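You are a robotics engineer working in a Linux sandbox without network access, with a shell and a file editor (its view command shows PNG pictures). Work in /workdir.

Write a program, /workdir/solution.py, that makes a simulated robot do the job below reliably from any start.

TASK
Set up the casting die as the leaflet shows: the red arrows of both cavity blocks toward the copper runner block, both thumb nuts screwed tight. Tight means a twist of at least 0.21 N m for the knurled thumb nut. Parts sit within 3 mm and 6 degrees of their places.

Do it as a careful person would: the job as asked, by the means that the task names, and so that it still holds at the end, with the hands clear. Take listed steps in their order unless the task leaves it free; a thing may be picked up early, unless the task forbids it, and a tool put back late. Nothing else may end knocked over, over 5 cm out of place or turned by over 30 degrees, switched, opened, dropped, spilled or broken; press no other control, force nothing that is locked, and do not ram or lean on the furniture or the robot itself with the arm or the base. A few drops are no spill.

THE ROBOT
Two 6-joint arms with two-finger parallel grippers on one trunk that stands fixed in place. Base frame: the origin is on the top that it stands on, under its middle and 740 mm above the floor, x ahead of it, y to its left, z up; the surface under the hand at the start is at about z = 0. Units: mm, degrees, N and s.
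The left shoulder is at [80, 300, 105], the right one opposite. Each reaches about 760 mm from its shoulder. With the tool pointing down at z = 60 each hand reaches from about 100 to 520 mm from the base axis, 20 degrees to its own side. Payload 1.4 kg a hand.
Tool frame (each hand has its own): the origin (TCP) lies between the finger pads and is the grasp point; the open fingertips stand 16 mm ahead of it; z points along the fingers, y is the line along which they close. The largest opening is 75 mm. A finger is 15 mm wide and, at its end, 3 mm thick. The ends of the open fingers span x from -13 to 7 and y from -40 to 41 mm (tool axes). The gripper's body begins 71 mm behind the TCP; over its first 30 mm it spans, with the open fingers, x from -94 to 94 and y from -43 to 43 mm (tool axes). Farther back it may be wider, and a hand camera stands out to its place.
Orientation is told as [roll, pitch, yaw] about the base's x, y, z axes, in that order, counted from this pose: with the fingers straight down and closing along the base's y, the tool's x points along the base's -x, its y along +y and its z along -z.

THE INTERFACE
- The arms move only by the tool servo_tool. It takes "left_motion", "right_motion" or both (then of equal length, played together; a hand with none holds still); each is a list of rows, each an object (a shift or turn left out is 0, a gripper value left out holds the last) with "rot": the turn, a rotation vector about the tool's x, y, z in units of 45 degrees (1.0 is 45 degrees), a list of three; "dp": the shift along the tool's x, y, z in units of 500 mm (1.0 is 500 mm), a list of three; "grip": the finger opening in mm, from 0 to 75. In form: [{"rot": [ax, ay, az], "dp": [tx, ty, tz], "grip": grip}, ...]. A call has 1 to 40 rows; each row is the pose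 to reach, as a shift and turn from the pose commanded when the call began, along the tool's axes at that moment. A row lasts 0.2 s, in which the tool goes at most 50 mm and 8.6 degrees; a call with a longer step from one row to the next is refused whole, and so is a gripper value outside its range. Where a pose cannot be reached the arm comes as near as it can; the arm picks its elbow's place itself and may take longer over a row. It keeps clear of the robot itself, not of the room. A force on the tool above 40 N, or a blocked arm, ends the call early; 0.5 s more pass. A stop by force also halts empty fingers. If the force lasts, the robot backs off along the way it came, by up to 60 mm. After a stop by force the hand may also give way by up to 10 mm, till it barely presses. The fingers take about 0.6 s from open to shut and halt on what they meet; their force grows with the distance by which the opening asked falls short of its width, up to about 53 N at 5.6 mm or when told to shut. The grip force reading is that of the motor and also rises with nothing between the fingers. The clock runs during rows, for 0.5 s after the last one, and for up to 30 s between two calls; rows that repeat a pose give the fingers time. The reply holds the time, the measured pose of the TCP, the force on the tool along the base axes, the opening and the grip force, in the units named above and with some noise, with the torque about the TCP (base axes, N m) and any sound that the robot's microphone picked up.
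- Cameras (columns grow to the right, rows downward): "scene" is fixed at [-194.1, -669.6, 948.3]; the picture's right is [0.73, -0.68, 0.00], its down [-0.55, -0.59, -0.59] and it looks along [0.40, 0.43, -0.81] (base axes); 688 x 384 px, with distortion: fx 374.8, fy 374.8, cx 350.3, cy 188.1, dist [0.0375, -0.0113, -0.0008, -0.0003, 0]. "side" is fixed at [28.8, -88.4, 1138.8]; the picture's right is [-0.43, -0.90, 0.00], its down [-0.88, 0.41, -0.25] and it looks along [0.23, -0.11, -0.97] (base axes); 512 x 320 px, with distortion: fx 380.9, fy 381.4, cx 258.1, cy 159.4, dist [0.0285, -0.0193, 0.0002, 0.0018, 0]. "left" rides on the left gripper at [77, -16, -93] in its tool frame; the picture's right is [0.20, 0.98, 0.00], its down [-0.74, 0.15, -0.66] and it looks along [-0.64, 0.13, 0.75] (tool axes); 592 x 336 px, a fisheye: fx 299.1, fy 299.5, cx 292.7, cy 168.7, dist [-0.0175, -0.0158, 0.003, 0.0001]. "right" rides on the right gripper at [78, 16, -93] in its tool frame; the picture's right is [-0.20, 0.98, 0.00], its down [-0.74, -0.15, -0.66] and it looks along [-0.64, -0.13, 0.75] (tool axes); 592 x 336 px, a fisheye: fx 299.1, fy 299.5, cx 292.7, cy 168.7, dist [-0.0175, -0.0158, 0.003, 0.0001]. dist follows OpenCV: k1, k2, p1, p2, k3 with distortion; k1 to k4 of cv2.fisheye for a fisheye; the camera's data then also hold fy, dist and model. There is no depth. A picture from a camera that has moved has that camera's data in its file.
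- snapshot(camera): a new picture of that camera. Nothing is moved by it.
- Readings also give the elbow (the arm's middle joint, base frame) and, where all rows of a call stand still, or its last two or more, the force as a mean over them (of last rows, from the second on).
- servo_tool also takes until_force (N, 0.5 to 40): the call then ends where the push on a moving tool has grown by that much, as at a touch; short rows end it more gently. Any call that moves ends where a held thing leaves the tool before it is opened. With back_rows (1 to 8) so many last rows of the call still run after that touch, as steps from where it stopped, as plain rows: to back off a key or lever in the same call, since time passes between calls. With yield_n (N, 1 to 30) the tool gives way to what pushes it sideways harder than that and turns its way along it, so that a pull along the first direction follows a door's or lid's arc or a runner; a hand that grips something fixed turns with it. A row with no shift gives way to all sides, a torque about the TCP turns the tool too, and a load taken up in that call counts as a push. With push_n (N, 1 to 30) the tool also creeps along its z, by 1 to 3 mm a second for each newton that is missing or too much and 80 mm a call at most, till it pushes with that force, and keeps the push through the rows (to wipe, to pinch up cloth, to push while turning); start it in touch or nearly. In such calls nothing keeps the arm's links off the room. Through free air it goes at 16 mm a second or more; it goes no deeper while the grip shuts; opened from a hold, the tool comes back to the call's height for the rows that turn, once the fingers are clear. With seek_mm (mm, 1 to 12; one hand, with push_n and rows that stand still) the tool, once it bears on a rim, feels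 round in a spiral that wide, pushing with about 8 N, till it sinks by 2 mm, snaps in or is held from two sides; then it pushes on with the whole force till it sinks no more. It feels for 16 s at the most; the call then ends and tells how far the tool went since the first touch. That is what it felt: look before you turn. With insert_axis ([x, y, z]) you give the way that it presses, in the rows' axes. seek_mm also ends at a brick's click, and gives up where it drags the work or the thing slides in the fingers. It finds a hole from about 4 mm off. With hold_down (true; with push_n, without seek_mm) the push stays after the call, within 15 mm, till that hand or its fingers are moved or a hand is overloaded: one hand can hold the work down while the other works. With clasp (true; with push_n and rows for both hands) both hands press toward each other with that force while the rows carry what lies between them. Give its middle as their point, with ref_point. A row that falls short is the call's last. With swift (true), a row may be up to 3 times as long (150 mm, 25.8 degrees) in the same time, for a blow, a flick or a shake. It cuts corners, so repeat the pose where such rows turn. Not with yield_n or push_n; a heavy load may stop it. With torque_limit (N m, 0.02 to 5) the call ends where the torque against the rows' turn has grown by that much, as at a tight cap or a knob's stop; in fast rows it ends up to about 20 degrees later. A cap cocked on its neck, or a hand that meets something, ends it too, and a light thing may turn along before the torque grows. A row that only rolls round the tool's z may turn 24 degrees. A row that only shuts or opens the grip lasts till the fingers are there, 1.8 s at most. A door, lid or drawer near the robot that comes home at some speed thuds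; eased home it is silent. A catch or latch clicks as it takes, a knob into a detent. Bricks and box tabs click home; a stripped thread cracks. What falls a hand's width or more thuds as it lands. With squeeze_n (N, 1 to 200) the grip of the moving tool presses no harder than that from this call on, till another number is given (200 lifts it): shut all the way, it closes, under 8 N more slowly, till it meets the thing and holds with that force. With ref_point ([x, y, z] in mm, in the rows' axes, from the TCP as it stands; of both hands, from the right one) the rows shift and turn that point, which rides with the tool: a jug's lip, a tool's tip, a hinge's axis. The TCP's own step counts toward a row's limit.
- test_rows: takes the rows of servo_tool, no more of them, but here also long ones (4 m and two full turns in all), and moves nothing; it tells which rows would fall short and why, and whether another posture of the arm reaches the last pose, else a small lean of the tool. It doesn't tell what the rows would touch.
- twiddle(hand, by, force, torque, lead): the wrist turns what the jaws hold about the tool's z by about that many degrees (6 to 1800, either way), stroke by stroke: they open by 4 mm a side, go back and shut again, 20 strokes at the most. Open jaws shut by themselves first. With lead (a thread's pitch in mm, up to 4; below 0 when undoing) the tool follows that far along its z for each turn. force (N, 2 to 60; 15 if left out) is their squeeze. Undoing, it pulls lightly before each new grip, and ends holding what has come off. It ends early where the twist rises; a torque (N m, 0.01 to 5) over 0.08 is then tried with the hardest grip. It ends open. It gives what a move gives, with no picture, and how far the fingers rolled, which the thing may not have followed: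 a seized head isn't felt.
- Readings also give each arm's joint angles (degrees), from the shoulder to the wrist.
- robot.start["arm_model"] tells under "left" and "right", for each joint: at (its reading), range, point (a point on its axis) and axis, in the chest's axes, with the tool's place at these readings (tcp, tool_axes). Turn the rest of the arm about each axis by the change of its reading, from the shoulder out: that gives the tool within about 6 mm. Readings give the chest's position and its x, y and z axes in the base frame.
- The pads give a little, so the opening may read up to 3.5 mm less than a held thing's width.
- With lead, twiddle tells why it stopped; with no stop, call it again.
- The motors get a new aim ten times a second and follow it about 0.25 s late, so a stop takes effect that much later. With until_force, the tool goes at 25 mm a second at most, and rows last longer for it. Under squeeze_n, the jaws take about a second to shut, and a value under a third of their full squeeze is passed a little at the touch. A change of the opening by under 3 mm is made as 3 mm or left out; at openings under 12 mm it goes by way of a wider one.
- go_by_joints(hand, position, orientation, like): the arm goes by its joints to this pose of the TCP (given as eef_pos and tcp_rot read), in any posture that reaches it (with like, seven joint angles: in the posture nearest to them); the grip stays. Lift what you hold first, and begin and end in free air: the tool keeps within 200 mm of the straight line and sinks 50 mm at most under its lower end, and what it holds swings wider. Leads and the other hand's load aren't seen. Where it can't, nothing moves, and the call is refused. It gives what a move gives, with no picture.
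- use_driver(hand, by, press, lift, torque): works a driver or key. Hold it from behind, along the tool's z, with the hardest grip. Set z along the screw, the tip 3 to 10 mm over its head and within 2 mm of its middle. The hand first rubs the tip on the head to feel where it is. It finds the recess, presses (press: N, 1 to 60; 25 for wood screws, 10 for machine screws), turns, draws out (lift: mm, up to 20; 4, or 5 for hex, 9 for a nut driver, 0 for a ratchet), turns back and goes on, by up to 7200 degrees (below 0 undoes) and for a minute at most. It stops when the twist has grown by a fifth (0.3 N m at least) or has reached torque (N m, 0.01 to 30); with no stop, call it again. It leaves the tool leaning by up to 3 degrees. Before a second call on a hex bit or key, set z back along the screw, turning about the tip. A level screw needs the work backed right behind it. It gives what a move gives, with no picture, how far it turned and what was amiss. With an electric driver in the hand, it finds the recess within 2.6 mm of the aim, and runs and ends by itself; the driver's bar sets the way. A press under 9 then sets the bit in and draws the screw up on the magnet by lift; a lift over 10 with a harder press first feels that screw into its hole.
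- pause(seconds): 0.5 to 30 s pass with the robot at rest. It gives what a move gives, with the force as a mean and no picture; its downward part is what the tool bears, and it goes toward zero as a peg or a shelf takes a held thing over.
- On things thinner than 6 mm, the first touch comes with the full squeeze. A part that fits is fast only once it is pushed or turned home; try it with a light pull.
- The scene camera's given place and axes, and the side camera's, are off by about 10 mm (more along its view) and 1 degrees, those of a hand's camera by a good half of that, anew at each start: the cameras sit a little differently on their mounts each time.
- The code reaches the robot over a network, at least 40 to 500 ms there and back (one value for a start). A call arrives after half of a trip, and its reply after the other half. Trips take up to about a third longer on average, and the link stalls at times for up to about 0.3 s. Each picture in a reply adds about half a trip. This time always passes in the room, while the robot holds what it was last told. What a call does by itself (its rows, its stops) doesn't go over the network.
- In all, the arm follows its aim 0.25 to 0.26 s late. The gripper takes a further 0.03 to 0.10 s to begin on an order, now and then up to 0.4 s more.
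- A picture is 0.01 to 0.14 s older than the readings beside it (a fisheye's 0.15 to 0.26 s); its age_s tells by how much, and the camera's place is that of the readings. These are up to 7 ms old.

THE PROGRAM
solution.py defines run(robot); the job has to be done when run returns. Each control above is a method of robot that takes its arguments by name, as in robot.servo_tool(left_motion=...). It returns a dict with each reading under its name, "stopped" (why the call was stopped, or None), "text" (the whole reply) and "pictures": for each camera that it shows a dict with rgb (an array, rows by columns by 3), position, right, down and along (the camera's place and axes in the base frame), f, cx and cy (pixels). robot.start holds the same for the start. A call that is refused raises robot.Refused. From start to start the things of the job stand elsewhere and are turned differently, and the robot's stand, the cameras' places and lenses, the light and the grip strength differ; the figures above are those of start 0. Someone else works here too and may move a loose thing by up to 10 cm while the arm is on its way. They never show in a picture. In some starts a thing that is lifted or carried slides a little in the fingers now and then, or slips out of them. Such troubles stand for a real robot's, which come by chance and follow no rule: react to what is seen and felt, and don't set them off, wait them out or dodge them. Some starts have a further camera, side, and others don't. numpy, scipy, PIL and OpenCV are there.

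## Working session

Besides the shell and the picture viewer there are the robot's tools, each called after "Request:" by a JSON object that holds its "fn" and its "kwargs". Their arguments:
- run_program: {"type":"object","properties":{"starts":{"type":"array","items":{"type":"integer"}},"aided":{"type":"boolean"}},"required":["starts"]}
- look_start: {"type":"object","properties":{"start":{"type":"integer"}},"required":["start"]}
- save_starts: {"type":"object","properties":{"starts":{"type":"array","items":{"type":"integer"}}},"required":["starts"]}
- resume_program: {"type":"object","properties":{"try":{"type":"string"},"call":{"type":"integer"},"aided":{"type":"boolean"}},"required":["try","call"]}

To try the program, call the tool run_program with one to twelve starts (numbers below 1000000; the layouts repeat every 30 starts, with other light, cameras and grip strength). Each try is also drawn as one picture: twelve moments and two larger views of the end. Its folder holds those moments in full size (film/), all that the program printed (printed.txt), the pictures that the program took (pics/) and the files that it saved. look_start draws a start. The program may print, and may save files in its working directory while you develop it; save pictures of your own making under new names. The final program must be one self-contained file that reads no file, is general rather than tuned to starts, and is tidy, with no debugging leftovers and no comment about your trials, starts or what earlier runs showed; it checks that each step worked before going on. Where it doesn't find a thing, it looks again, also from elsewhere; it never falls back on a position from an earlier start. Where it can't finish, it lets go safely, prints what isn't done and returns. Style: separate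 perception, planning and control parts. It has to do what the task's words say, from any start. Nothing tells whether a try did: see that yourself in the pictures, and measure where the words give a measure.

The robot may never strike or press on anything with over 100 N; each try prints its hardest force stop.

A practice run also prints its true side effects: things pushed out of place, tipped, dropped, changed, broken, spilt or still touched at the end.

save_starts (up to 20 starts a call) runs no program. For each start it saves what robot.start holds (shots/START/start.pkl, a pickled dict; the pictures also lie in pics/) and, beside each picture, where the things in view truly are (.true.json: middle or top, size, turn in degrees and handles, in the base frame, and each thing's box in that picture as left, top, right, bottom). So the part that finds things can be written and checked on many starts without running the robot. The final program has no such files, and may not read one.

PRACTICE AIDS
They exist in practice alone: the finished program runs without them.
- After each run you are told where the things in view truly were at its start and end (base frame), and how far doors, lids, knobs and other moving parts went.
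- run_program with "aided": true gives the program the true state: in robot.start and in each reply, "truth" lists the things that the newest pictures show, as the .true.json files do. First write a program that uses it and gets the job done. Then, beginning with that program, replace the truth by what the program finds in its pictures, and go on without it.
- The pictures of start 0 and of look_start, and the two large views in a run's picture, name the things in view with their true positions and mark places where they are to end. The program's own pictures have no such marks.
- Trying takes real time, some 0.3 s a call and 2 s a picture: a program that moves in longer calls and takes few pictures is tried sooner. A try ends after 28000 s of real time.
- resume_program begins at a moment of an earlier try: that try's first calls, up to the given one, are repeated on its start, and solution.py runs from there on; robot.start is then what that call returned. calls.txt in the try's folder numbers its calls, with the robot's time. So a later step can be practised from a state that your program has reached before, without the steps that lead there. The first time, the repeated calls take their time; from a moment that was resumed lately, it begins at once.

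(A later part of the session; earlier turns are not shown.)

View /workdir/v/g.png

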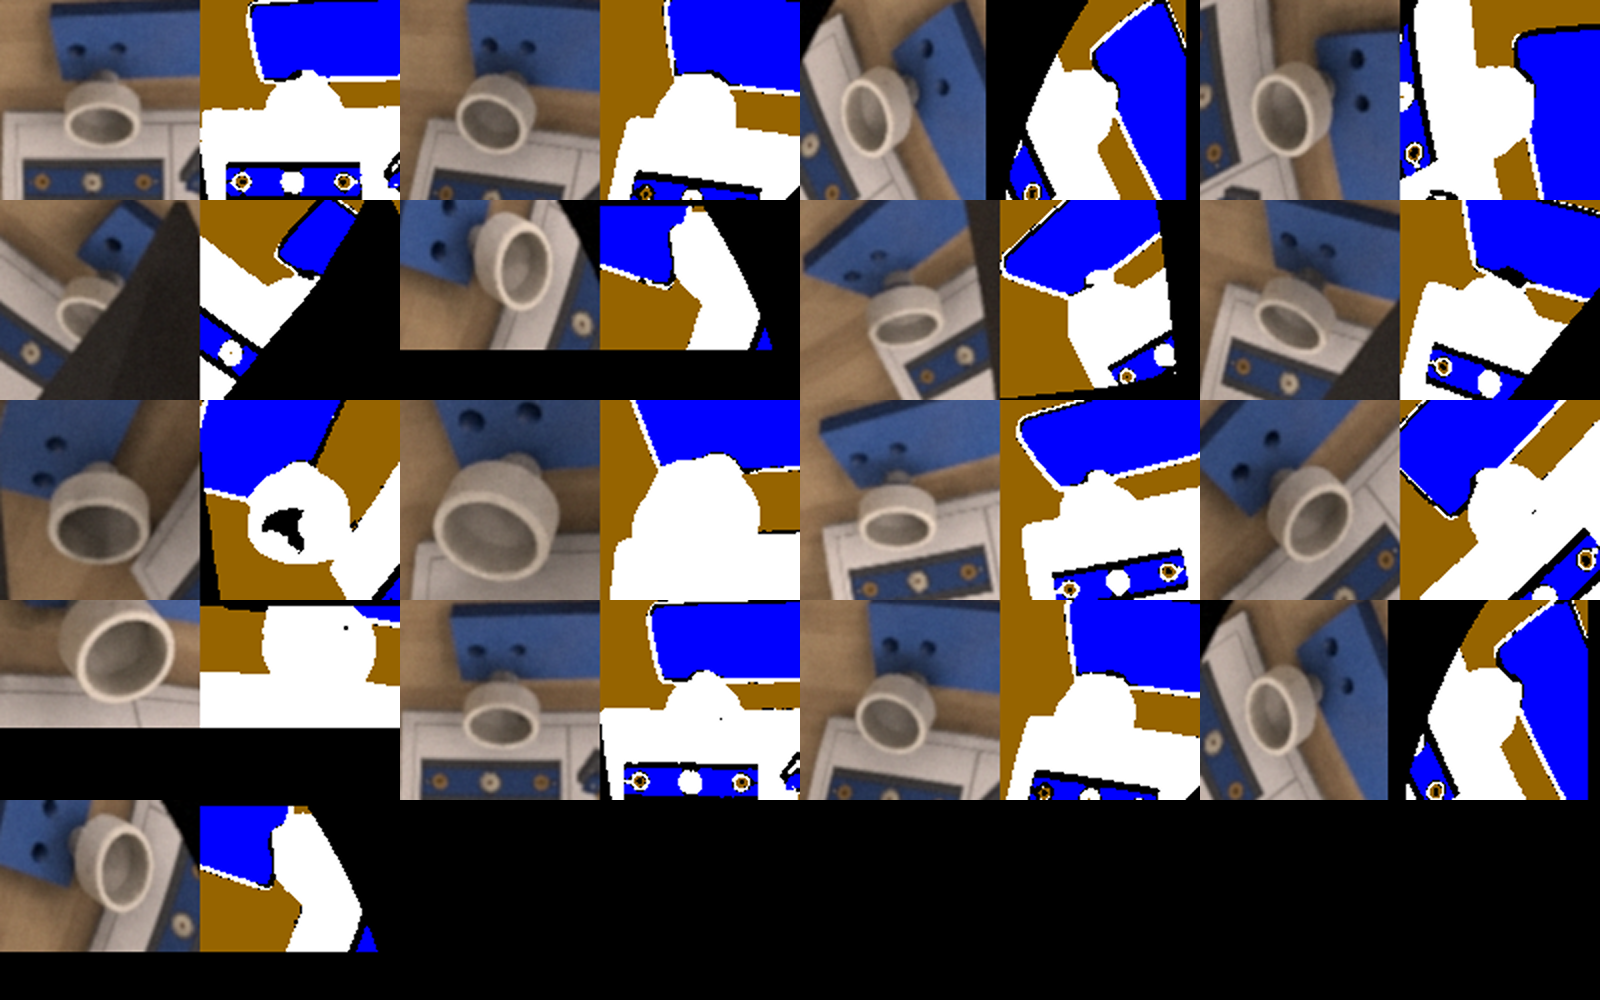

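Request:
{"fn": "run_program", "kwargs": {"starts": [42,43,44,45,46,47,48,49,50,51,52,53]}}

```text
start 42: the program ran to its end; ended at 316 s after 102 calls; force stops 0; side effects: none; picture: runs/035_start42/film.png
truly, at the start (base frame, mm): copper runner block middle [311.0, 314.0, 19.0], turned -144.0 degrees; cavity block middle [139.0, 401.0, 10.0], turned 31.0 degrees; slot core middle [464.0, -54.0, 10.0], turned 69.0 degrees; cover block middle [168.0, 69.0, 6.0], turned 119.0 degrees; thick washer middle [157.0, 210.0, 6.0], turned -168.0 degrees; cavity block middle [149.0, -56.0, 10.0], turned 62.0 degrees; slot core middle [571.0, -243.0, 10.0], turned 55.0 degrees; cover block middle [464.0, -382.0, 6.0], turned 167.0 degrees; thick washer middle [28.0, -140.0, 6.0], turned -86.0 degrees; guide pillar middle [203.0, -388.0, 35.0], turned -109.0 degrees; guide pillar middle [250.0, -404.0, 35.0], turned -109.0 degrees; clamp plate middle [397.0, -7.0, 6.0], turned -88.0 degrees; sprue bush middle [500.0, -274.0, 12.0], turned 174.0 degrees; pouring cone middle [247.0, -224.0, 18.0], turned -44.0 degrees; knurled thumb nut middle [379.0, 356.0, 7.0], turned -150.0 degrees; knurled thumb nut middle [372.0, -278.0, 7.0], turned -6.0 degrees
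truly, at the end (base frame, mm): copper runner block middle [311.0, 314.0, 19.0], turned -144.0 degrees; cavity block middle [139.0, 401.0, 10.0], turned 31.0 degrees; slot core middle [464.0, -54.0, 10.0], turned 69.0 degrees; cover block middle [168.0, 69.0, 6.0], turned 119.0 degrees; thick washer middle [157.0, 210.0, 6.0], turned -168.0 degrees; cavity block middle [149.0, -56.0, 10.0], turned 62.0 degrees; slot core middle [571.0, -243.0, 10.0], turned 55.0 degrees; cover block middle [464.0, -382.0, 6.0], turned 167.0 degrees; thick washer middle [28.0, -140.0, 6.0], turned -86.0 degrees; guide pillar middle [203.0, -388.0, 35.0], turned -109.0 degrees; guide pillar middle [250.0, -404.0, 35.0], turned -109.0 degrees; clamp plate middle [397.0, -7.0, 6.0], turned -88.0 degrees; sprue bush middle [500.0, -274.0, 12.0], turned 174.0 degrees; pouring cone middle [247.0, -224.0, 18.0], turned -44.0 degrees; knurled thumb nut middle [379.0, 356.0, 7.0], turned -150.0 degrees; knurled thumb nut middle [372.0, -278.0, 7.0], turned -6.0 degrees
survey calls 78 missing []
cav:lp30c14s3R cor:rp10c19s3R cor:rp30c19s5R pil:rp30c10s6 was:lp30c10s6(21s)
cpu 153 calls 102

start 43: the program ran to its end; ended at 234 s after 86 calls; force stops 0; side effects: none; picture: runs/035_start43/film.png
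truly, at the start (base frame, mm): copper runner block middle [282.0, 578.0, 19.0], turned 174.0 degrees; cavity block middle [118.0, 493.0, 10.0], turned -67.0 degrees; slot core middle [179.0, 183.0, 10.0], turned -86.0 degrees; cover block middle [418.0, 385.0, 6.0], turned -140.0 degrees; thick washer middle [181.0, 384.0, 6.0], turned 5.0 degrees; cavity block middle [162.0, -74.0, 10.0], turned 72.0 degrees; slot core middle [141.0, 85.0, 10.0], turned -89.0 degrees; cover block middle [252.0, -82.0, 6.0], turned 96.0 degrees; thick washer middle [382.0, 3.0, 6.0], turned -82.0 degrees; guide pillar middle [310.0, -246.0, 35.0], turned -70.0 degrees; guide pillar middle [357.0, -230.0, 35.0], turned -70.0 degrees; clamp plate middle [449.0, 158.0, 6.0], turned -96.0 degrees; sprue bush middle [284.0, -353.0, 12.0], turned -76.0 degrees; pouring cone middle [360.0, -343.0, 18.0], turned 127.0 degrees; knurled thumb nut middle [285.0, 327.0, 7.0], turned 172.0 degrees; knurled thumb nut middle [193.0, 55.0, 7.0], turned -146.0 degrees
truly, at the end (base frame, mm): copper runner block middle [282.0, 578.0, 19.0], turned 174.0 degrees; cavity block middle [118.0, 493.0, 10.0], turned -67.0 degrees; slot core middle [179.0, 183.0, 10.0], turned -86.0 degrees; cover block middle [418.0, 385.0, 6.0], turned -140.0 degrees; thick washer middle [181.0, 384.0, 6.0], turned 5.0 degrees; cavity block middle [162.0, -74.0, 10.0], turned 72.0 degrees; slot core middle [141.0, 85.0, 10.0], turned -89.0 degrees; cover block middle [252.0, -82.0, 6.0], turned 96.0 degrees; thick washer middle [382.0, 3.0, 6.0], turned -82.0 degrees; guide pillar middle [310.0, -246.0, 35.0], turned -70.0 degrees; guide pillar middle [357.0, -230.0, 35.0], turned -70.0 degrees; clamp plate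 middle [449.0, 158.0, 6.0], turned -96.0 degrees; sprue bush middle [284.0, -353.0, 12.0], turned -76.0 degrees; pouring cone middle [360.0, -343.0, 18.0], turned 127.0 degrees; knurled thumb nut middle [285.0, 327.0, 7.0], turned 172.0 degrees; knurled thumb nut middle [193.0, 55.0, 7.0], turned -146.0 degrees
survey calls 71 missing []
pil:lp42c12s5 bus:rp30c11s8(8s) con:rp30c8s5
cpu 98 calls 86

start 44: the program ran to its end; ended at 223 s after 92 calls; force stops 0; side effects: none; picture: runs/035_start44/film.png
truly, at the start (base frame, mm): copper runner block middle [188.0, -126.0, 19.0], turned 148.0 degrees; cavity block middle [90.0, 90.0, 10.0], turned 117.0 degrees; slot core middle [467.0, -283.0, 10.0], turned 67.0 degrees; cover block middle [210.0, 22.0, 6.0], turned 107.0 degrees; thick washer middle [212.0, -53.0, 6.0], turned -11.0 degrees; cavity block middle [272.0, -478.0, 10.0], turned 36.0 degrees; slot core middle [430.0, -454.0, 10.0], turned -145.0 degrees; cover block middle [450.0, -747.0, 6.0], turned 165.0 degrees; thick washer middle [204.0, -474.0, 6.0], turned 179.0 degrees; guide pillar middle [245.0, -665.0, 35.0], turned -90.0 degrees; guide pillar middle [295.0, -665.0, 35.0], turned -90.0 degrees; clamp plate middle [393.0, -239.0, 6.0], turned -97.0 degrees; sprue bush middle [120.0, -566.0, 14.0], turned 11.0 degrees; pouring cone middle [268.0, -595.0, 18.0], turned -159.0 degrees; knurled thumb nut middle [343.0, 42.0, 7.0], turned 147.0 degrees; knurled thumb nut middle [111.0, -533.0, 7.0], turned 69.0 degrees
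truly, at the end (base frame, mm): copper runner block middle [188.0, -126.0, 19.0], turned 148.0 degrees; cavity block middle [90.0, 90.0, 10.0], turned 117.0 degrees; slot core middle [467.0, -283.0, 10.0], turned 67.0 degrees; cover block middle [210.0, 22.0, 6.0], turned 107.0 degrees; thick washer middle [212.0, -53.0, 6.0], turned -11.0 degrees; cavity block middle [272.0, -478.0, 10.0], turned 36.0 degrees; slot core middle [430.0, -454.0, 10.0], turned -145.0 degrees; cover block middle [450.0, -747.0, 6.0], turned 165.0 degrees; thick washer middle [204.0, -474.0, 6.0], turned 179.0 degrees; guide pillar middle [245.0, -665.0, 35.0], turned -90.0 degrees; guide pillar middle [295.0, -665.0, 35.0], turned -90.0 degrees; clamp plate middle [393.0, -239.0, 6.0], turned -97.0 degrees; sprue bush middle [120.0, -566.0, 14.0], turned 11.0 degrees; pouring cone middle [268.0, -595.0, 18.0], turned -159.0 degrees; knurled thumb nut middle [343.0, 42.0, 7.0], turned 147.0 degrees; knurled thumb nut middle [111.0, -533.0, 7.0], turned 69.0 degrees
survey calls 74 missing []
cov:rp37c17s7 bus:rp90c14s4R bus:rp37c7s4R
cpu 85 calls 92

start 45: the program ran to its end; ended at 246 s after 93 calls; force stops 0; side effects: none; picture: runs/035_start45/film.png
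truly, at the start (base frame, mm): copper runner block middle [205.0, 105.0, 19.0], turned -137.0 degrees; cavity block middle [350.0, 99.0, 10.0], turned 20.0 degrees; slot core middle [322.0, 163.0, 10.0], turned 165.0 degrees; cover block middle [70.0, -97.0, 6.0], turned 109.0 degrees; thick washer middle [427.0, 230.0, 6.0], turned 154.0 degrees; cavity block middle [116.0, -466.0, 10.0], turned -174.0 degrees; slot core middle [438.0, -562.0, 10.0], turned -125.0 degrees; cover block middle [341.0, -450.0, 6.0], turned 62.0 degrees; thick washer middle [294.0, -667.0, 6.0], turned 30.0 degrees; guide pillar middle [181.0, -550.0, 35.0], turned -88.0 degrees; guide pillar middle [230.0, -548.0, 35.0], turned -88.0 degrees; clamp plate middle [398.0, -250.0, 6.0], turned 79.0 degrees; sprue bush middle [423.0, -400.0, 12.0], turned -73.0 degrees; pouring cone middle [198.0, -439.0, 18.0], turned -168.0 degrees; knurled thumb nut middle [444.0, 84.0, 7.0], turned 132.0 degrees; knurled thumb nut middle [368.0, -648.0, 7.0], turned 59.0 degrees
truly, at the end (base frame, mm): copper runner block middle [205.0, 105.0, 19.0], turned -137.0 degrees; cavity block middle [350.0, 99.0, 10.0], turned 20.0 degrees; slot core middle [322.0, 163.0, 10.0], turned 165.0 degrees; cover block middle [70.0, -97.0, 6.0], turned 109.0 degrees; thick washer middle [427.0, 230.0, 6.0], turned 154.0 degrees; cavity block middle [116.0, -466.0, 10.0], turned -174.0 degrees; slot core middle [438.0, -562.0, 10.0], turned -125.0 degrees; cover block middle [341.0, -450.0, 6.0], turned 62.0 degrees; thick washer middle [294.0, -667.0, 6.0], turned 30.0 degrees; guide pillar middle [181.0, -550.0, 35.0], turned -88.0 degrees; guide pillar middle [230.0, -548.0, 35.0], turned -88.0 degrees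; clamp plate middle [398.0, -250.0, 6.0], turned 79.0 degrees; sprue bush middle [423.0, -400.0, 12.0], turned -73.0 degrees; pouring cone middle [198.0, -439.0, 18.0], turned -168.0 degrees; knurled thumb nut middle [444.0, 84.0, 7.0], turned 132.0 degrees; knurled thumb nut middle [368.0, -648.0, 7.0], turned 59.0 degrees
survey calls 77 missing []
cor:lp30c12s9 cov:rp20c19s4R
cpu 79 calls 93

start 46: the program ran to its end; ended at 252 s after 114 calls; force stops 0; side effects: none; picture: runs/035_start46/film.png
truly, at the start (base frame, mm): copper runner block middle [124.0, -26.0, 19.0], turned 45.0 degrees; cavity block middle [320.0, 48.0, 10.0], turned 1.0 degrees; slot core middle [390.0, 18.0, 10.0], turned -91.0 degrees; cover block middle [230.0, -31.0, 6.0], turned 5.0 degrees; thick washer middle [447.0, 140.0, 6.0], turned 77.0 degrees; cavity block middle [369.0, -523.0, 10.0], turned -41.0 degrees; slot core middle [417.0, -610.0, 10.0], turned 100.0 degrees; cover block middle [140.0, -405.0, 6.0], turned -136.0 degrees; thick washer middle [111.0, -610.0, 6.0], turned -70.0 degrees; guide pillar middle [241.0, -678.0, 35.0], turned -100.0 degrees; guide pillar middle [290.0, -687.0, 35.0], turned -100.0 degrees; clamp plate middle [431.0, -237.0, 6.0], turned -106.0 degrees; sprue bush middle [161.0, -531.0, 12.0], turned 119.0 degrees; pouring cone middle [255.0, -572.0, 18.0], turned -104.0 degrees; knurled thumb nut middle [119.0, -160.0, 7.0], turned -49.0 degrees; knurled thumb nut middle [277.0, -441.0, 7.0], turned -156.0 degrees
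truly, at the end (base frame, mm): copper runner block middle [124.0, -26.0, 19.0], turned 45.0 degrees; cavity block middle [320.0, 48.0, 10.0], turned 1.0 degrees; slot core middle [390.0, 18.0, 10.0], turned -91.0 degrees; cover block middle [230.0, -31.0, 6.0], turned 5.0 degrees; thick washer middle [447.0, 140.0, 6.0], turned 77.0 degrees; cavity block middle [369.0, -523.0, 10.0], turned -41.0 degrees; slot core middle [417.0, -610.0, 10.0], turned 100.0 degrees; cover block middle [140.0, -405.0, 6.0], turned -136.0 degrees; thick washer middle [111.0, -610.0, 6.0], turned -70.0 degrees; guide pillar middle [241.0, -678.0, 35.0], turned -100.0 degrees; guide pillar middle [290.0, -687.0, 35.0], turned -100.0 degrees; clamp plate middle [431.0, -237.0, 6.0], turned -106.0 degrees; sprue bush middle [161.0, -531.0, 12.0], turned 119.0 degrees; pouring cone middle [255.0, -572.0, 18.0], turned -104.0 degrees; knurled thumb nut middle [119.0, -160.0, 7.0], turned -49.0 degrees; knurled thumb nut middle [277.0, -441.0, 7.0], turned -156.0 degrees
survey calls 76 missing []
cor:rp10c14s10 cor:rp10c17s3R cov:rp10c14s4(10s) was:lp0c15s4R(13s)
cpu 105 calls 114

start 47: the program ran to its end; ended at 277 s after 89 calls; force stops 0; side effects: none; picture: runs/035_start47/film.png
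truly, at the start (base frame, mm): copper runner block middle [335.0, 37.0, 19.0], turned -146.0 degrees; cavity block middle [141.0, 31.0, 10.0], turned 167.0 degrees; slot core middle [464.0, 161.0, 10.0], turned -144.0 degrees; cover block middle [309.0, 297.0, 6.0], turned -124.0 degrees; thick washer middle [375.0, 100.0, 6.0], turned 8.0 degrees; cavity block middle [86.0, -137.0, 10.0], turned 14.0 degrees; slot core middle [299.0, -679.0, 10.0], turned -155.0 degrees; cover block middle [511.0, -422.0, 6.0], turned 43.0 degrees; thick washer middle [176.0, -251.0, 6.0], turned -21.0 degrees; guide pillar middle [200.0, -556.0, 35.0], turned -75.0 degrees; guide pillar middle [248.0, -543.0, 35.0], turned -75.0 degrees; clamp plate middle [422.0, -166.0, 6.0], turned -74.0 degrees; sprue bush middle [296.0, -434.0, 12.0], turned -42.0 degrees; pouring cone middle [386.0, -424.0, 18.0], turned -118.0 degrees; knurled thumb nut middle [186.0, 121.0, 7.0], turned -12.0 degrees; knurled thumb nut middle [127.0, -639.0, 7.0], turned 98.0 degrees
truly, at the end (base frame, mm): copper runner block middle [335.0, 37.0, 19.0], turned -146.0 degrees; cavity block middle [141.0, 31.0, 10.0], turned 167.0 degrees; slot core middle [464.0, 161.0, 10.0], turned -144.0 degrees; cover block middle [309.0, 297.0, 6.0], turned -124.0 degrees; thick washer middle [375.0, 100.0, 6.0], turned 8.0 degrees; cavity block middle [86.0, -137.0, 10.0], turned 14.0 degrees; slot core middle [299.0, -679.0, 10.0], turned -155.0 degrees; cover block middle [511.0, -422.0, 6.0], turned 43.0 degrees; thick washer middle [176.0, -251.0, 6.0], turned -21.0 degrees; guide pillar middle [200.0, -556.0, 35.0], turned -75.0 degrees; guide pillar middle [248.0, -543.0, 35.0], turned -75.0 degrees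; clamp plate middle [422.0, -166.0, 6.0], turned -74.0 degrees; sprue bush middle [296.0, -434.0, 12.0], turned -42.0 degrees; pouring cone middle [386.0, -424.0, 18.0], turned -118.0 degrees; knurled thumb nut middle [186.0, 121.0, 7.0], turned -12.0 degrees; knurled thumb nut middle [127.0, -639.0, 7.0], turned 98.0 degrees
survey calls 70 missing []
cor:lp10c16s3R was:rp30c10s6(60s)
cpu 120 calls 89

start 48: the program ran to its end; ended at 274 s after 103 calls; force stops 0; side effects: none; picture: runs/035_start48/film.png
truly, at the start (base frame, mm): copper runner block middle [297.0, 79.0, 19.0], turned -29.0 degrees; cavity block middle [179.0, 167.0, 10.0], turned 140.0 degrees; slot core middle [376.0, 168.0, 10.0], turned 167.0 degrees; cover block middle [398.0, 87.0, 6.0], turned -168.0 degrees; thick washer middle [79.0, -179.0, 6.0], turned -69.0 degrees; cavity block middle [385.0, -477.0, 10.0], turned 164.0 degrees; slot core middle [40.0, -546.0, 10.0], turned 167.0 degrees; cover block middle [400.0, -759.0, 6.0], turned 51.0 degrees; thick washer middle [484.0, -657.0, 6.0], turned 146.0 degrees; guide pillar middle [209.0, -662.0, 35.0], turned -91.0 degrees; guide pillar middle [259.0, -663.0, 35.0], turned -91.0 degrees; clamp plate middle [398.0, -192.0, 6.0], turned -82.0 degrees; sprue bush middle [417.0, -292.0, 24.0], turned 7.0 degrees; pouring cone middle [271.0, -490.0, 18.0], turned -95.0 degrees; knurled thumb nut middle [449.0, 14.0, 7.0], turned -70.0 degrees; knurled thumb nut middle [382.0, -590.0, 7.0], turned 41.0 degrees
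truly, at the end (base frame, mm): copper runner block middle [297.0, 79.0, 19.0], turned -29.0 degrees; cavity block middle [179.0, 167.0, 10.0], turned 140.0 degrees; slot core middle [376.0, 168.0, 10.0], turned 167.0 degrees; cover block middle [398.0, 87.0, 6.0], turned -168.0 degrees; thick washer middle [79.0, -179.0, 6.0], turned -69.0 degrees; cavity block middle [385.0, -477.0, 10.0], turned 164.0 degrees; slot core middle [40.0, -546.0, 10.0], turned 167.0 degrees; cover block middle [400.0, -759.0, 6.0], turned 51.0 degrees; thick washer middle [484.0, -657.0, 6.0], turned 146.0 degrees; guide pillar middle [209.0, -662.0, 35.0], turned -91.0 degrees; guide pillar middle [259.0, -663.0, 35.0], turned -91.0 degrees; clamp plate middle [398.0, -192.0, 6.0], turned -82.0 degrees; sprue bush middle [417.0, -292.0, 24.0], turned 7.0 degrees; pouring cone middle [271.0, -490.0, 18.0], turned -95.0 degrees; knurled thumb nut middle [449.0, 14.0, 7.0], turned -70.0 degrees; knurled thumb nut middle [382.0, -590.0, 7.0], turned 41.0 degrees
survey calls 76 missing []
cor:lp0c14s3R cov:rp37c25s8R bus:rp0c7s4R(17s) was:rp30c10s6(14s) was:rp37c13s7 nut:lp0c14s3R
cpu 102 calls 103

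start 49: the program ran to its end; ended at 270 s after 92 calls; force stops 0; side effects: none; picture: runs/035_start49/film.png
truly, at the start (base frame, mm): copper runner block middle [262.0, 216.0, 19.0], turned -66.0 degrees; cavity block middle [367.0, 236.0, 10.0], turned -103.0 degrees; slot core middle [135.0, 32.0, 10.0], turned -128.0 degrees; cover block middle [326.0, 347.0, 6.0], turned 65.0 degrees; thick washer middle [286.0, 277.0, 6.0], turned 149.0 degrees; cavity block middle [176.0, -473.0, 10.0], turned 164.0 degrees; slot core middle [144.0, -33.0, 10.0], turned 15.0 degrees; cover block middle [61.0, -102.0, 6.0], turned -36.0 degrees; thick washer middle [378.0, 54.0, 6.0], turned -122.0 degrees; guide pillar middle [286.0, -430.0, 35.0], turned -72.0 degrees; guide pillar middle [334.0, -414.0, 35.0], turned -72.0 degrees; clamp plate middle [438.0, 26.0, 6.0], turned -91.0 degrees; sprue bush middle [360.0, -172.0, 12.0], turned -150.0 degrees; pouring cone middle [482.0, -282.0, 18.0], turned 63.0 degrees; knurled thumb nut middle [407.0, 402.0, 7.0], turned -86.0 degrees; knurled thumb nut middle [245.0, -134.0, 7.0], turned -56.0 degrees
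truly, at the end (base frame, mm): copper runner block middle [262.0, 216.0, 19.0], turned -66.0 degrees; cavity block middle [367.0, 236.0, 10.0], turned -103.0 degrees; slot core middle [135.0, 32.0, 10.0], turned -128.0 degrees; cover block middle [326.0, 347.0, 6.0], turned 65.0 degrees; thick washer middle [286.0, 277.0, 6.0], turned 149.0 degrees; cavity block middle [176.0, -473.0, 10.0], turned 164.0 degrees; slot core middle [144.0, -33.0, 10.0], turned 15.0 degrees; cover block middle [61.0, -102.0, 6.0], turned -36.0 degrees; thick washer middle [378.0, 54.0, 6.0], turned -122.0 degrees; guide pillar middle [286.0, -430.0, 35.0], turned -72.0 degrees; guide pillar middle [334.0, -414.0, 35.0], turned -72.0 degrees; clamp plate middle [438.0, 26.0, 6.0], turned -91.0 degrees; sprue bush middle [360.0, -172.0, 12.0], turned -150.0 degrees; pouring cone middle [482.0, -282.0, 18.0], turned 63.0 degrees; knurled thumb nut middle [407.0, 402.0, 7.0], turned -86.0 degrees; knurled thumb nut middle [245.0, -134.0, 7.0], turned -56.0 degrees
survey calls 79 missing []
pil:rp30c10s6
cpu 93 calls 92

start 50: the program ran to its end; ended at 234 s after 90 calls; force stops 0; side effects: none; picture: runs/035_start50/film.png
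truly, at the start (base frame, mm): copper runner block middle [260.0, 644.0, 19.0], turned -127.0 degrees; cavity block middle [375.0, 577.0, 10.0], turned 48.0 degrees; slot core middle [44.0, 488.0, 10.0], turned 171.0 degrees; cover block middle [205.0, 499.0, 6.0], turned 97.0 degrees; thick washer middle [329.0, 419.0, 6.0], turned 105.0 degrees; cavity block middle [265.0, 17.0, 10.0], turned -2.0 degrees; slot core middle [138.0, 82.0, 10.0], turned -46.0 degrees; cover block middle [477.0, -31.0, 6.0], turned -48.0 degrees; thick washer middle [343.0, -69.0, 6.0], turned -145.0 degrees; guide pillar middle [296.0, -185.0, 35.0], turned -93.0 degrees; guide pillar middle [346.0, -188.0, 35.0], turned -93.0 degrees; clamp plate middle [392.0, 292.0, 6.0], turned 88.0 degrees; sprue bush middle [423.0, 91.0, 12.0], turned -149.0 degrees; pouring cone middle [183.0, -7.0, 18.0], turned -146.0 degrees; knurled thumb nut middle [425.0, 670.0, 7.0], turned 31.0 degrees; knurled thumb nut middle [357.0, 21.0, 7.0], turned -118.0 degrees
truly, at the end (base frame, mm): copper runner block middle [260.0, 644.0, 19.0], turned -127.0 degrees; cavity block middle [375.0, 577.0, 10.0], turned 48.0 degrees; slot core middle [44.0, 488.0, 10.0], turned 171.0 degrees; cover block middle [205.0, 499.0, 6.0], turned 97.0 degrees; thick washer middle [329.0, 419.0, 6.0], turned 105.0 degrees; cavity block middle [265.0, 17.0, 10.0], turned -2.0 degrees; slot core middle [138.0, 82.0, 10.0], turned -46.0 degrees; cover block middle [477.0, -31.0, 6.0], turned -48.0 degrees; thick washer middle [343.0, -69.0, 6.0], turned -145.0 degrees; guide pillar middle [296.0, -185.0, 35.0], turned -93.0 degrees; guide pillar middle [346.0, -188.0, 35.0], turned -93.0 degrees; clamp plate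 middle [392.0, 292.0, 6.0], turned 88.0 degrees; sprue bush middle [423.0, 91.0, 12.0], turned -149.0 degrees; pouring cone middle [183.0, -7.0, 18.0], turned -146.0 degrees; knurled thumb nut middle [425.0, 670.0, 7.0], turned 31.0 degrees; knurled thumb nut middle [357.0, 21.0, 7.0], turned -118.0 degrees
survey calls 72 missing []
cov:lp30c11s5 pil:lp37c10s5 nut:lp30c14s3R
cpu 99 calls 90

start 51: the program ran to its end; ended at 264 s after 93 calls; force stops 0; side effects: none; picture: runs/035_start51/film.png
truly, at the start (base frame, mm): copper runner block middle [139.0, 113.0, 19.0], turned 27.0 degrees; cavity block middle [266.0, 282.0, 10.0], turned 72.0 degrees; slot core middle [496.0, 307.0, 10.0], turned 92.0 degrees; cover block middle [375.0, 311.0, 6.0], turned -7.0 degrees; thick washer middle [183.0, 426.0, 6.0], turned 121.0 degrees; cavity block middle [169.0, -67.0, 10.0], turned -78.0 degrees; slot core middle [507.0, -381.0, 10.0], turned 77.0 degrees; cover block middle [426.0, -493.0, 6.0], turned -144.0 degrees; thick washer middle [427.0, -250.0, 6.0], turned 114.0 degrees; guide pillar middle [239.0, -366.0, 35.0], turned -89.0 degrees; guide pillar middle [289.0, -365.0, 35.0], turned -89.0 degrees; clamp plate middle [422.0, 21.0, 6.0], turned 80.0 degrees; sprue bush middle [473.0, -461.0, 12.0], turned -160.0 degrees; pouring cone middle [170.0, -389.0, 18.0], turned -116.0 degrees; knurled thumb nut middle [155.0, 370.0, 7.0], turned 105.0 degrees; knurled thumb nut middle [390.0, -297.0, 7.0], turned 84.0 degrees
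truly, at the end (base frame, mm): copper runner block middle [139.0, 113.0, 19.0], turned 27.0 degrees; cavity block middle [266.0, 282.0, 10.0], turned 72.0 degrees; slot core middle [496.0, 307.0, 10.0], turned 92.0 degrees; cover block middle [375.0, 311.0, 6.0], turned -7.0 degrees; thick washer middle [183.0, 426.0, 6.0], turned 121.0 degrees; cavity block middle [169.0, -67.0, 10.0], turned -78.0 degrees; slot core middle [507.0, -381.0, 10.0], turned 77.0 degrees; cover block middle [426.0, -493.0, 6.0], turned -144.0 degrees; thick washer middle [427.0, -250.0, 6.0], turned 114.0 degrees; guide pillar middle [239.0, -366.0, 35.0], turned -89.0 degrees; guide pillar middle [289.0, -365.0, 35.0], turned -89.0 degrees; clamp plate middle [422.0, 21.0, 6.0], turned 80.0 degrees; sprue bush middle [473.0, -461.0, 12.0], turned -160.0 degrees; pouring cone middle [170.0, -389.0, 18.0], turned -116.0 degrees; knurled thumb nut middle [155.0, 370.0, 7.0], turned 105.0 degrees; knurled thumb nut middle [390.0, -297.0, 7.0], turned 84.0 degrees
survey calls 77 missing []
pil:rp30c10s6
cpu 89 calls 93

start 52: the program ran to its end; ended at 237 s after 93 calls; force stops 0; side effects: none; picture: runs/035_start52/film.png
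truly, at the start (base frame, mm): copper runner block middle [408.0, 357.0, 19.0], turned 37.0 degrees; cavity block middle [408.0, 510.0, 10.0], turned -82.0 degrees; slot core middle [309.0, 471.0, 10.0], turned -12.0 degrees; cover block middle [106.0, 92.0, 6.0], turned -17.0 degrees; thick washer middle [228.0, 414.0, 6.0], turned -133.0 degrees; cavity block middle [458.0, -131.0, 10.0], turned -40.0 degrees; slot core middle [540.0, -165.0, 10.0], turned -166.0 degrees; cover block middle [203.0, -75.0, 6.0], turned 72.0 degrees; thick washer middle [325.0, -356.0, 6.0], turned 63.0 degrees; guide pillar middle [253.0, -281.0, 35.0], turned -84.0 degrees; guide pillar middle [302.0, -276.0, 35.0], turned -84.0 degrees; clamp plate middle [435.0, 146.0, 6.0], turned -92.0 degrees; sprue bush middle [165.0, -211.0, 12.0], turned 69.0 degrees; pouring cone middle [336.0, -178.0, 18.0], turned 48.0 degrees; knurled thumb nut middle [530.0, 470.0, 7.0], turned -166.0 degrees; knurled thumb nut middle [361.0, -45.0, 7.0], turned 43.0 degrees
truly, at the end (base frame, mm): copper runner block middle [408.0, 357.0, 19.0], turned 37.0 degrees; cavity block middle [408.0, 510.0, 10.0], turned -82.0 degrees; slot core middle [309.0, 471.0, 10.0], turned -12.0 degrees; cover block middle [106.0, 92.0, 6.0], turned -17.0 degrees; thick washer middle [228.0, 414.0, 6.0], turned -133.0 degrees; cavity block middle [458.0, -131.0, 10.0], turned -40.0 degrees; slot core middle [540.0, -165.0, 10.0], turned -166.0 degrees; cover block middle [203.0, -75.0, 6.0], turned 72.0 degrees; thick washer middle [325.0, -356.0, 6.0], turned 63.0 degrees; guide pillar middle [253.0, -281.0, 35.0], turned -84.0 degrees; guide pillar middle [302.0, -276.0, 35.0], turned -84.0 degrees;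 clamp plate middle [435.0, 146.0, 6.0], turned -92.0 degrees; sprue bush middle [165.0, -211.0, 12.0], turned 69.0 degrees; pouring cone middle [336.0, -178.0, 18.0], turned 48.0 degrees; knurled thumb nut middle [530.0, 470.0, 7.0], turned -166.0 degrees; knurled thumb nut middle [361.0, -45.0, 7.0], turned 43.0 degrees
survey calls 74 missing []
cor:rp20c17s3R pil:lp42c12s5 bus:rp30c10s8(9s) con:rp30c8s5
cpu 93 calls 93

start 53: the program ran to its end; ended at 377 s after 117 calls; force stops 0; side effects: none; picture: runs/035_start53/film.png
truly, at the start (base frame, mm): copper runner block middle [355.0, 391.0, 19.0], turned 2.0 degrees; cavity block middle [209.0, 206.0, 10.0], turned -115.0 degrees; slot core middle [-18.0, 93.0, 10.0], turned 107.0 degrees; cover block middle [339.0, 273.0, 6.0], turned 64.0 degrees; thick washer middle [129.0, 265.0, 6.0], turned 17.0 degrees; cavity block middle [121.0, -60.0, 10.0], turned 146.0 degrees; slot core middle [367.0, -239.0, 10.0], turned 136.0 degrees; cover block middle [-34.0, -363.0, 6.0], turned 97.0 degrees; thick washer middle [524.0, -247.0, 6.0], turned 25.0 degrees; guide pillar middle [250.0, -428.0, 35.0], turned -94.0 degrees; guide pillar middle [300.0, -431.0, 35.0], turned -94.0 degrees; clamp plate middle [366.0, -3.0, 6.0], turned -102.0 degrees; sprue bush middle [146.0, -224.0, 12.0], turned 11.0 degrees; pouring cone middle [345.0, -332.0, 18.0], turned -85.0 degrees; knurled thumb nut middle [157.0, 73.0, 7.0], turned -91.0 degrees; knurled thumb nut middle [90.0, -143.0, 7.0], turned 160.0 degrees
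truly, at the end (base frame, mm): copper runner block middle [355.0, 391.0, 19.0], turned 2.0 degrees; cavity block middle [209.0, 206.0, 10.0], turned -115.0 degrees; slot core middle [-18.0, 93.0, 10.0], turned 107.0 degrees; cover block middle [339.0, 273.0, 6.0], turned 64.0 degrees; thick washer middle [129.0, 265.0, 6.0], turned 17.0 degrees; cavity block middle [121.0, -60.0, 10.0], turned 146.0 degrees; slot core middle [367.0, -239.0, 10.0], turned 136.0 degrees; cover block middle [-34.0, -363.0, 6.0], turned 97.0 degrees; thick washer middle [524.0, -247.0, 6.0], turned 25.0 degrees; guide pillar middle [250.0, -428.0, 35.0], turned -94.0 degrees; guide pillar middle [300.0, -431.0, 35.0], turned -94.0 degrees; clamp plate middle [366.0, -3.0, 6.0], turned -102.0 degrees; sprue bush middle [146.0, -224.0, 12.0], turned 11.0 degrees; pouring cone middle [345.0, -332.0, 18.0], turned -85.0 degrees; knurled thumb nut middle [157.0, 73.0, 7.0], turned -91.0 degrees; knurled thumb nut middle [90.0, -143.0, 7.0], turned 160.0 degrees
survey calls 80 missing []
FAIL slot core[array([-27.,  90.])] FAIL cover block[array([ -36., -364.])] bus:rp30c10s7(15s) FAIL thick washer[array([118., 265.])]
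cpu 198 calls 117
```

Request:
{"fn": "run_program", "kwargs": {"starts": [54,55,56,57,58,59]}}

```text
start 54: the program ran to its end; ended at 269 s after 96 calls; force stops 0; side effects: none; picture: runs/036_start54/film.png
truly, at the start (base frame, mm): copper runner block middle [427.0, 219.0, 19.0], turned 81.0 degrees; cavity block middle [160.0, 8.0, 10.0], turned 12.0 degrees; slot core middle [314.0, 166.0, 10.0], turned 4.0 degrees; cover block middle [519.0, 251.0, 6.0], turned -150.0 degrees; thick washer middle [212.0, 317.0, 6.0], turned 114.0 degrees; cavity block middle [407.0, -275.0, 10.0], turned 4.0 degrees; slot core middle [368.0, -132.0, 10.0], turned 47.0 degrees; cover block middle [394.0, -449.0, 6.0], turned 55.0 degrees; thick washer middle [153.0, -195.0, 6.0], turned 135.0 degrees; guide pillar middle [146.0, -525.0, 35.0], turned -53.0 degrees; guide pillar middle [186.0, -495.0, 35.0], turned -53.0 degrees; clamp plate middle [452.0, -49.0, 6.0], turned 93.0 degrees; sprue bush middle [196.0, -347.0, 12.0], turned 1.0 degrees; pouring cone middle [406.0, -376.0, 18.0], turned -87.0 degrees; knurled thumb nut middle [218.0, 114.0, 7.0], turned -35.0 degrees; knurled thumb nut middle [43.0, -131.0, 7.0], turned 144.0 degrees
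truly, at the end (base frame, mm): copper runner block middle [427.0, 219.0, 19.0], turned 81.0 degrees; cavity block middle [160.0, 8.0, 10.0], turned 12.0 degrees; slot core middle [314.0, 166.0, 10.0], turned 4.0 degrees; cover block middle [519.0, 251.0, 6.0], turned -150.0 degrees; thick washer middle [212.0, 317.0, 6.0], turned 114.0 degrees; cavity block middle [407.0, -275.0, 10.0], turned 4.0 degrees; slot core middle [368.0, -132.0, 10.0], turned 47.0 degrees; cover block middle [394.0, -449.0, 6.0], turned 55.0 degrees; thick washer middle [153.0, -195.0, 6.0], turned 135.0 degrees; guide pillar middle [146.0, -525.0, 35.0], turned -53.0 degrees; guide pillar middle [186.0, -495.0, 35.0], turned -53.0 degrees; clamp plate middle [452.0, -49.0, 6.0], turned 93.0 degrees; sprue bush middle [196.0, -347.0, 12.0], turned 1.0 degrees; pouring cone middle [406.0, -376.0, 18.0], turned -87.0 degrees; knurled thumb nut middle [218.0, 114.0, 7.0], turned -35.0 degrees; knurled thumb nut middle [43.0, -131.0, 7.0], turned 144.0 degrees
survey calls 79 missing []
was:lp30c9s6(22s) was:rp30c9s6(8s)
cpu 90 calls 96

start 55: the program ran to its end; ended at 300 s after 128 calls; force stops 0; side effects: none; picture: runs/036_start55/film.png
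truly, at the start (base frame, mm): copper runner block middle [431.0, 443.0, 19.0], turned 172.0 degrees; cavity block middle [140.0, 476.0, 10.0], turned 173.0 degrees; slot core middle [200.0, 629.0, 10.0], turned -102.0 degrees; cover block middle [342.0, 529.0, 6.0], turned -145.0 degrees; thick washer middle [447.0, 581.0, 6.0], turned 156.0 degrees; cavity block middle [131.0, 78.0, 10.0], turned 137.0 degrees; slot core middle [253.0, 113.0, 10.0], turned 60.0 degrees; cover block middle [20.0, -139.0, 6.0], turned 1.0 degrees; thick washer middle [367.0, 75.0, 6.0], turned 70.0 degrees; guide pillar middle [272.0, -150.0, 35.0], turned -89.0 degrees; guide pillar middle [322.0, -149.0, 35.0], turned -89.0 degrees; clamp plate middle [395.0, 253.0, 6.0], turned 86.0 degrees; sprue bush middle [292.0, -60.0, 12.0], turned 47.0 degrees; pouring cone middle [416.0, 205.0, 30.0], turned -75.0 degrees; knurled thumb nut middle [245.0, 537.0, 7.0], turned -33.0 degrees; knurled thumb nut middle [370.0, 14.0, 7.0], turned -152.0 degrees
truly, at the end (base frame, mm): copper runner block middle [431.0, 443.0, 19.0], turned 172.0 degrees; cavity block middle [140.0, 476.0, 10.0], turned 173.0 degrees; slot core middle [200.0, 629.0, 10.0], turned -102.0 degrees; cover block middle [342.0, 529.0, 6.0], turned -145.0 degrees; thick washer middle [447.0, 581.0, 6.0], turned 156.0 degrees; cavity block middle [131.0, 78.0, 10.0], turned 137.0 degrees; slot core middle [253.0, 113.0, 10.0], turned 60.0 degrees; cover block middle [20.0, -139.0, 6.0], turned 1.0 degrees; thick washer middle [367.0, 75.0, 6.0], turned 70.0 degrees; guide pillar middle [272.0, -150.0, 35.0], turned -89.0 degrees; guide pillar middle [322.0, -149.0, 35.0], turned -89.0 degrees; clamp plate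 middle [395.0, 253.0, 6.0], turned 86.0 degrees; sprue bush middle [292.0, -60.0, 12.0], turned 47.0 degrees; pouring cone middle [416.0, 205.0, 30.0], turned -75.0 degrees; knurled thumb nut middle [245.0, 537.0, 7.0], turned -33.0 degrees; knurled thumb nut middle [370.0, 14.0, 7.0], turned -152.0 degrees
survey calls 84 missing []
cov:rp10c17s4R(29s) pil:rp30c9s6(30s) con:lp0c4s2R
cpu 130 calls 128

start 56: the program ran to its end; ended at 282 s after 91 calls; force stops 0; side effects: none; picture: runs/036_start56/film.png
truly, at the start (base frame, mm): copper runner block middle [406.0, 249.0, 19.0], turned 58.0 degrees; cavity block middle [46.0, 126.0, 10.0], turned -143.0 degrees; slot core middle [512.0, 320.0, 10.0], turned 121.0 degrees; cover block middle [258.0, 159.0, 6.0], turned 117.0 degrees; thick washer middle [260.0, 319.0, 6.0], turned -3.0 degrees; cavity block middle [238.0, -244.0, 10.0], turned 15.0 degrees; slot core middle [342.0, -314.0, 10.0], turned -176.0 degrees; cover block middle [116.0, -47.0, 6.0], turned 146.0 degrees; thick washer middle [380.0, -520.0, 6.0], turned 45.0 degrees; guide pillar middle [271.0, -458.0, 35.0], turned -90.0 degrees; guide pillar middle [321.0, -457.0, 35.0], turned -90.0 degrees; clamp plate middle [411.0, -90.0, 6.0], turned 78.0 degrees; sprue bush middle [233.0, -547.0, 12.0], turned 80.0 degrees; pouring cone middle [323.0, -378.0, 18.0], turned -38.0 degrees; knurled thumb nut middle [145.0, 92.0, 7.0], turned -55.0 degrees; knurled thumb nut middle [160.0, -141.0, 7.0], turned 67.0 degrees
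truly, at the end (base frame, mm): copper runner block middle [406.0, 249.0, 19.0], turned 58.0 degrees; cavity block middle [46.0, 126.0, 10.0], turned -143.0 degrees; slot core middle [512.0, 320.0, 10.0], turned 121.0 degrees; cover block middle [258.0, 159.0, 6.0], turned 117.0 degrees; thick washer middle [260.0, 319.0, 6.0], turned -3.0 degrees; cavity block middle [238.0, -244.0, 10.0], turned 15.0 degrees; slot core middle [342.0, -314.0, 10.0], turned -176.0 degrees; cover block middle [116.0, -47.0, 6.0], turned 146.0 degrees; thick washer middle [380.0, -520.0, 6.0], turned 45.0 degrees; guide pillar middle [271.0, -458.0, 35.0], turned -90.0 degrees; guide pillar middle [321.0, -457.0, 35.0], turned -90.0 degrees; clamp plate middle [411.0, -90.0, 6.0], turned 78.0 degrees; sprue bush middle [233.0, -547.0, 12.0], turned 80.0 degrees; pouring cone middle [323.0, -378.0, 18.0], turned -38.0 degrees; knurled thumb nut middle [145.0, 92.0, 7.0], turned -55.0 degrees; knurled thumb nut middle [160.0, -141.0, 7.0], turned 67.0 degrees
survey calls 79 missing []

cpu 78 calls 91

start 57: the program ran to its end; ended at 246 s after 90 calls; force stops 0; side effects: none; picture: runs/036_start57/film.png
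truly, at the start (base frame, mm): copper runner block middle [279.0, 397.0, 19.0], turned -141.0 degrees; cavity block middle [101.0, 144.0, 10.0], turned -78.0 degrees; slot core middle [374.0, 418.0, 10.0], turned -77.0 degrees; cover block middle [308.0, 236.0, 6.0], turned -97.0 degrees; thick washer middle [514.0, 417.0, 6.0], turned -114.0 degrees; cavity block middle [336.0, -289.0, 10.0], turned -160.0 degrees; slot core middle [192.0, -105.0, 10.0], turned 162.0 degrees; cover block middle [111.0, -146.0, 6.0], turned 87.0 degrees; thick washer middle [353.0, -447.0, 6.0], turned -171.0 degrees; guide pillar middle [252.0, -374.0, 35.0], turned -89.0 degrees; guide pillar middle [302.0, -372.0, 35.0], turned -89.0 degrees; clamp plate middle [385.0, 25.0, 6.0], turned 95.0 degrees; sprue bush middle [251.0, -214.0, 12.0], turned -39.0 degrees; pouring cone middle [342.0, -206.0, 18.0], turned -111.0 degrees; knurled thumb nut middle [405.0, 314.0, 7.0], turned -73.0 degrees; knurled thumb nut middle [496.0, -188.0, 7.0], turned 6.0 degrees
truly, at the end (base frame, mm): copper runner block middle [279.0, 397.0, 19.0], turned -141.0 degrees; cavity block middle [101.0, 144.0, 10.0], turned -78.0 degrees; slot core middle [374.0, 418.0, 10.0], turned -77.0 degrees; cover block middle [308.0, 236.0, 6.0], turned -97.0 degrees; thick washer middle [514.0, 417.0, 6.0], turned -114.0 degrees; cavity block middle [336.0, -289.0, 10.0], turned -160.0 degrees; slot core middle [192.0, -105.0, 10.0], turned 162.0 degrees; cover block middle [111.0, -146.0, 6.0], turned 87.0 degrees; thick washer middle [353.0, -447.0, 6.0], turned -171.0 degrees; guide pillar middle [252.0, -374.0, 35.0], turned -89.0 degrees; guide pillar middle [302.0, -372.0, 35.0], turned -89.0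 degrees; clamp plate middle [385.0, 25.0, 6.0], turned 95.0 degrees; sprue bush middle [251.0, -214.0, 12.0], turned -39.0 degrees; pouring cone middle [342.0, -206.0, 18.0], turned -111.0 degrees; knurled thumb nut middle [405.0, 314.0, 7.0], turned -73.0 degrees; knurled thumb nut middle [496.0, -188.0, 7.0], turned 6.0 degrees
survey calls 77 missing []
cav:rp0c13s3R pil:rp37c10s6
cpu 83 calls 90

start 58: the program ran to its end; ended at 313 s after 102 calls; force stops 0; side effects: none; picture: runs/036_start58/film.png
truly, at the start (base frame, mm): copper runner block middle [250.0, 698.0, 19.0], turned -156.0 degrees; cavity block middle [190.0, 259.0, 10.0], turned 83.0 degrees; slot core middle [443.0, 501.0, 10.0], turned 108.0 degrees; cover block middle [237.0, 456.0, 6.0], turned -13.0 degrees; thick washer middle [226.0, 569.0, 6.0], turned -154.0 degrees; cavity block middle [140.0, 10.0, 10.0], turned -111.0 degrees; slot core middle [212.0, -203.0, 10.0], turned -64.0 degrees; cover block middle [494.0, -1.0, 6.0], turned -25.0 degrees; thick washer middle [131.0, 217.0, 6.0], turned -123.0 degrees; guide pillar middle [310.0, -168.0, 35.0], turned -90.0 degrees; guide pillar middle [360.0, -167.0, 35.0], turned -90.0 degrees; clamp plate middle [417.0, 296.0, 6.0], turned -93.0 degrees; sprue bush middle [367.0, 8.0, 12.0], turned 28.0 degrees; pouring cone middle [370.0, 97.0, 18.0], turned -105.0 degrees; knurled thumb nut middle [409.0, 566.0, 7.0], turned -145.0 degrees; knurled thumb nut middle [428.0, -96.0, 7.0], turned 101.0 degrees
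truly, at the end (base frame, mm): copper runner block middle [250.0, 698.0, 19.0], turned -156.0 degrees; cavity block middle [190.0, 259.0, 10.0], turned 83.0 degrees; slot core middle [443.0, 501.0, 10.0], turned 108.0 degrees; cover block middle [237.0, 456.0, 6.0], turned -13.0 degrees; thick washer middle [226.0, 569.0, 6.0], turned -154.0 degrees; cavity block middle [140.0, 10.0, 10.0], turned -111.0 degrees; slot core middle [212.0, -203.0, 10.0], turned -64.0 degrees; cover block middle [494.0, -1.0, 6.0], turned -25.0 degrees; thick washer middle [131.0, 217.0, 6.0], turned -123.0 degrees; guide pillar middle [310.0, -168.0, 35.0], turned -90.0 degrees; guide pillar middle [360.0, -167.0, 35.0], turned -90.0 degrees; clamp plate middle [417.0, 296.0, 6.0], turned -93.0 degrees; sprue bush middle [367.0, 8.0, 12.0], turned 28.0 degrees; pouring cone middle [370.0, 97.0, 18.0], turned -105.0 degrees; knurled thumb nut middle [409.0, 566.0, 7.0], turned -145.0 degrees; knurled thumb nut middle [428.0, -96.0, 7.0], turned 101.0 degrees
survey calls 72 missing []
cor:rp0c15s3R cov:lp30c11s5 pil:rp30c9s6(15s) pil:lp37c10s5 nut:rp0c13s3R
cpu 144 calls 102

start 59: the program ran to its end; ended at 286 s after 101 calls; force stops 0; side effects: none; picture: runs/036_start59/film.png
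truly, at the start (base frame, mm): copper runner block middle [263.0, 404.0, 19.0], turned -119.0 degrees; cavity block middle [179.0, 219.0, 10.0], turned -88.0 degrees; slot core middle [434.0, 390.0, 10.0], turned -55.0 degrees; cover block middle [392.0, 539.0, 6.0], turned -20.0 degrees; thick washer middle [370.0, 392.0, 6.0], turned -104.0 degrees; cavity block middle [112.0, 72.0, 10.0], turned -40.0 degrees; slot core middle [114.0, -160.0, 10.0], turned 13.0 degrees; cover block middle [395.0, -52.0, 6.0], turned 157.0 degrees; thick washer middle [134.0, -6.0, 6.0], turned -48.0 degrees; guide pillar middle [271.0, -325.0, 35.0], turned -68.0 degrees; guide pillar middle [318.0, -307.0, 35.0], turned -68.0 degrees; clamp plate middle [403.0, 190.0, 6.0], turned 84.0 degrees; sprue bush middle [372.0, -193.0, 12.0], turned 96.0 degrees; pouring cone middle [408.0, 128.0, 30.0], turned 145.0 degrees; knurled thumb nut middle [278.0, 525.0, 7.0], turned -145.0 degrees; knurled thumb nut middle [485.0, -172.0, 7.0], turned 78.0 degrees
truly, at the end (base frame, mm): copper runner block middle [263.0, 404.0, 19.0], turned -119.0 degrees; cavity block middle [179.0, 219.0, 10.0], turned -88.0 degrees; slot core middle [434.0, 390.0, 10.0], turned -55.0 degrees; cover block middle [392.0, 539.0, 6.0], turned -20.0 degrees; thick washer middle [370.0, 392.0, 6.0], turned -104.0 degrees; cavity block middle [112.0, 72.0, 10.0], turned -40.0 degrees; slot core middle [114.0, -160.0, 10.0], turned 13.0 degrees; cover block middle [395.0, -52.0, 6.0], turned 157.0 degrees; thick washer middle [134.0, -6.0, 6.0], turned -48.0 degrees; guide pillar middle [271.0, -325.0, 35.0], turned -68.0 degrees; guide pillar middle [318.0, -307.0, 35.0], turned -68.0 degrees; clamp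 plate middle [403.0, 190.0, 6.0], turned 84.0 degrees; sprue bush middle [372.0, -193.0, 12.0], turned 96.0 degrees; pouring cone middle [408.0, 128.0, 30.0], turned 145.0 degrees; knurled thumb nut middle [278.0, 525.0, 7.0], turned -145.0 degrees; knurled thumb nut middle [485.0, -172.0, 7.0], turned 78.0 degrees
survey calls 81 missing []
cav:lp0c15s3R pil:rp42c13s9 con:lp0c5s2R bus:rp30c11s8(10s)
cpu 94 calls 101
```

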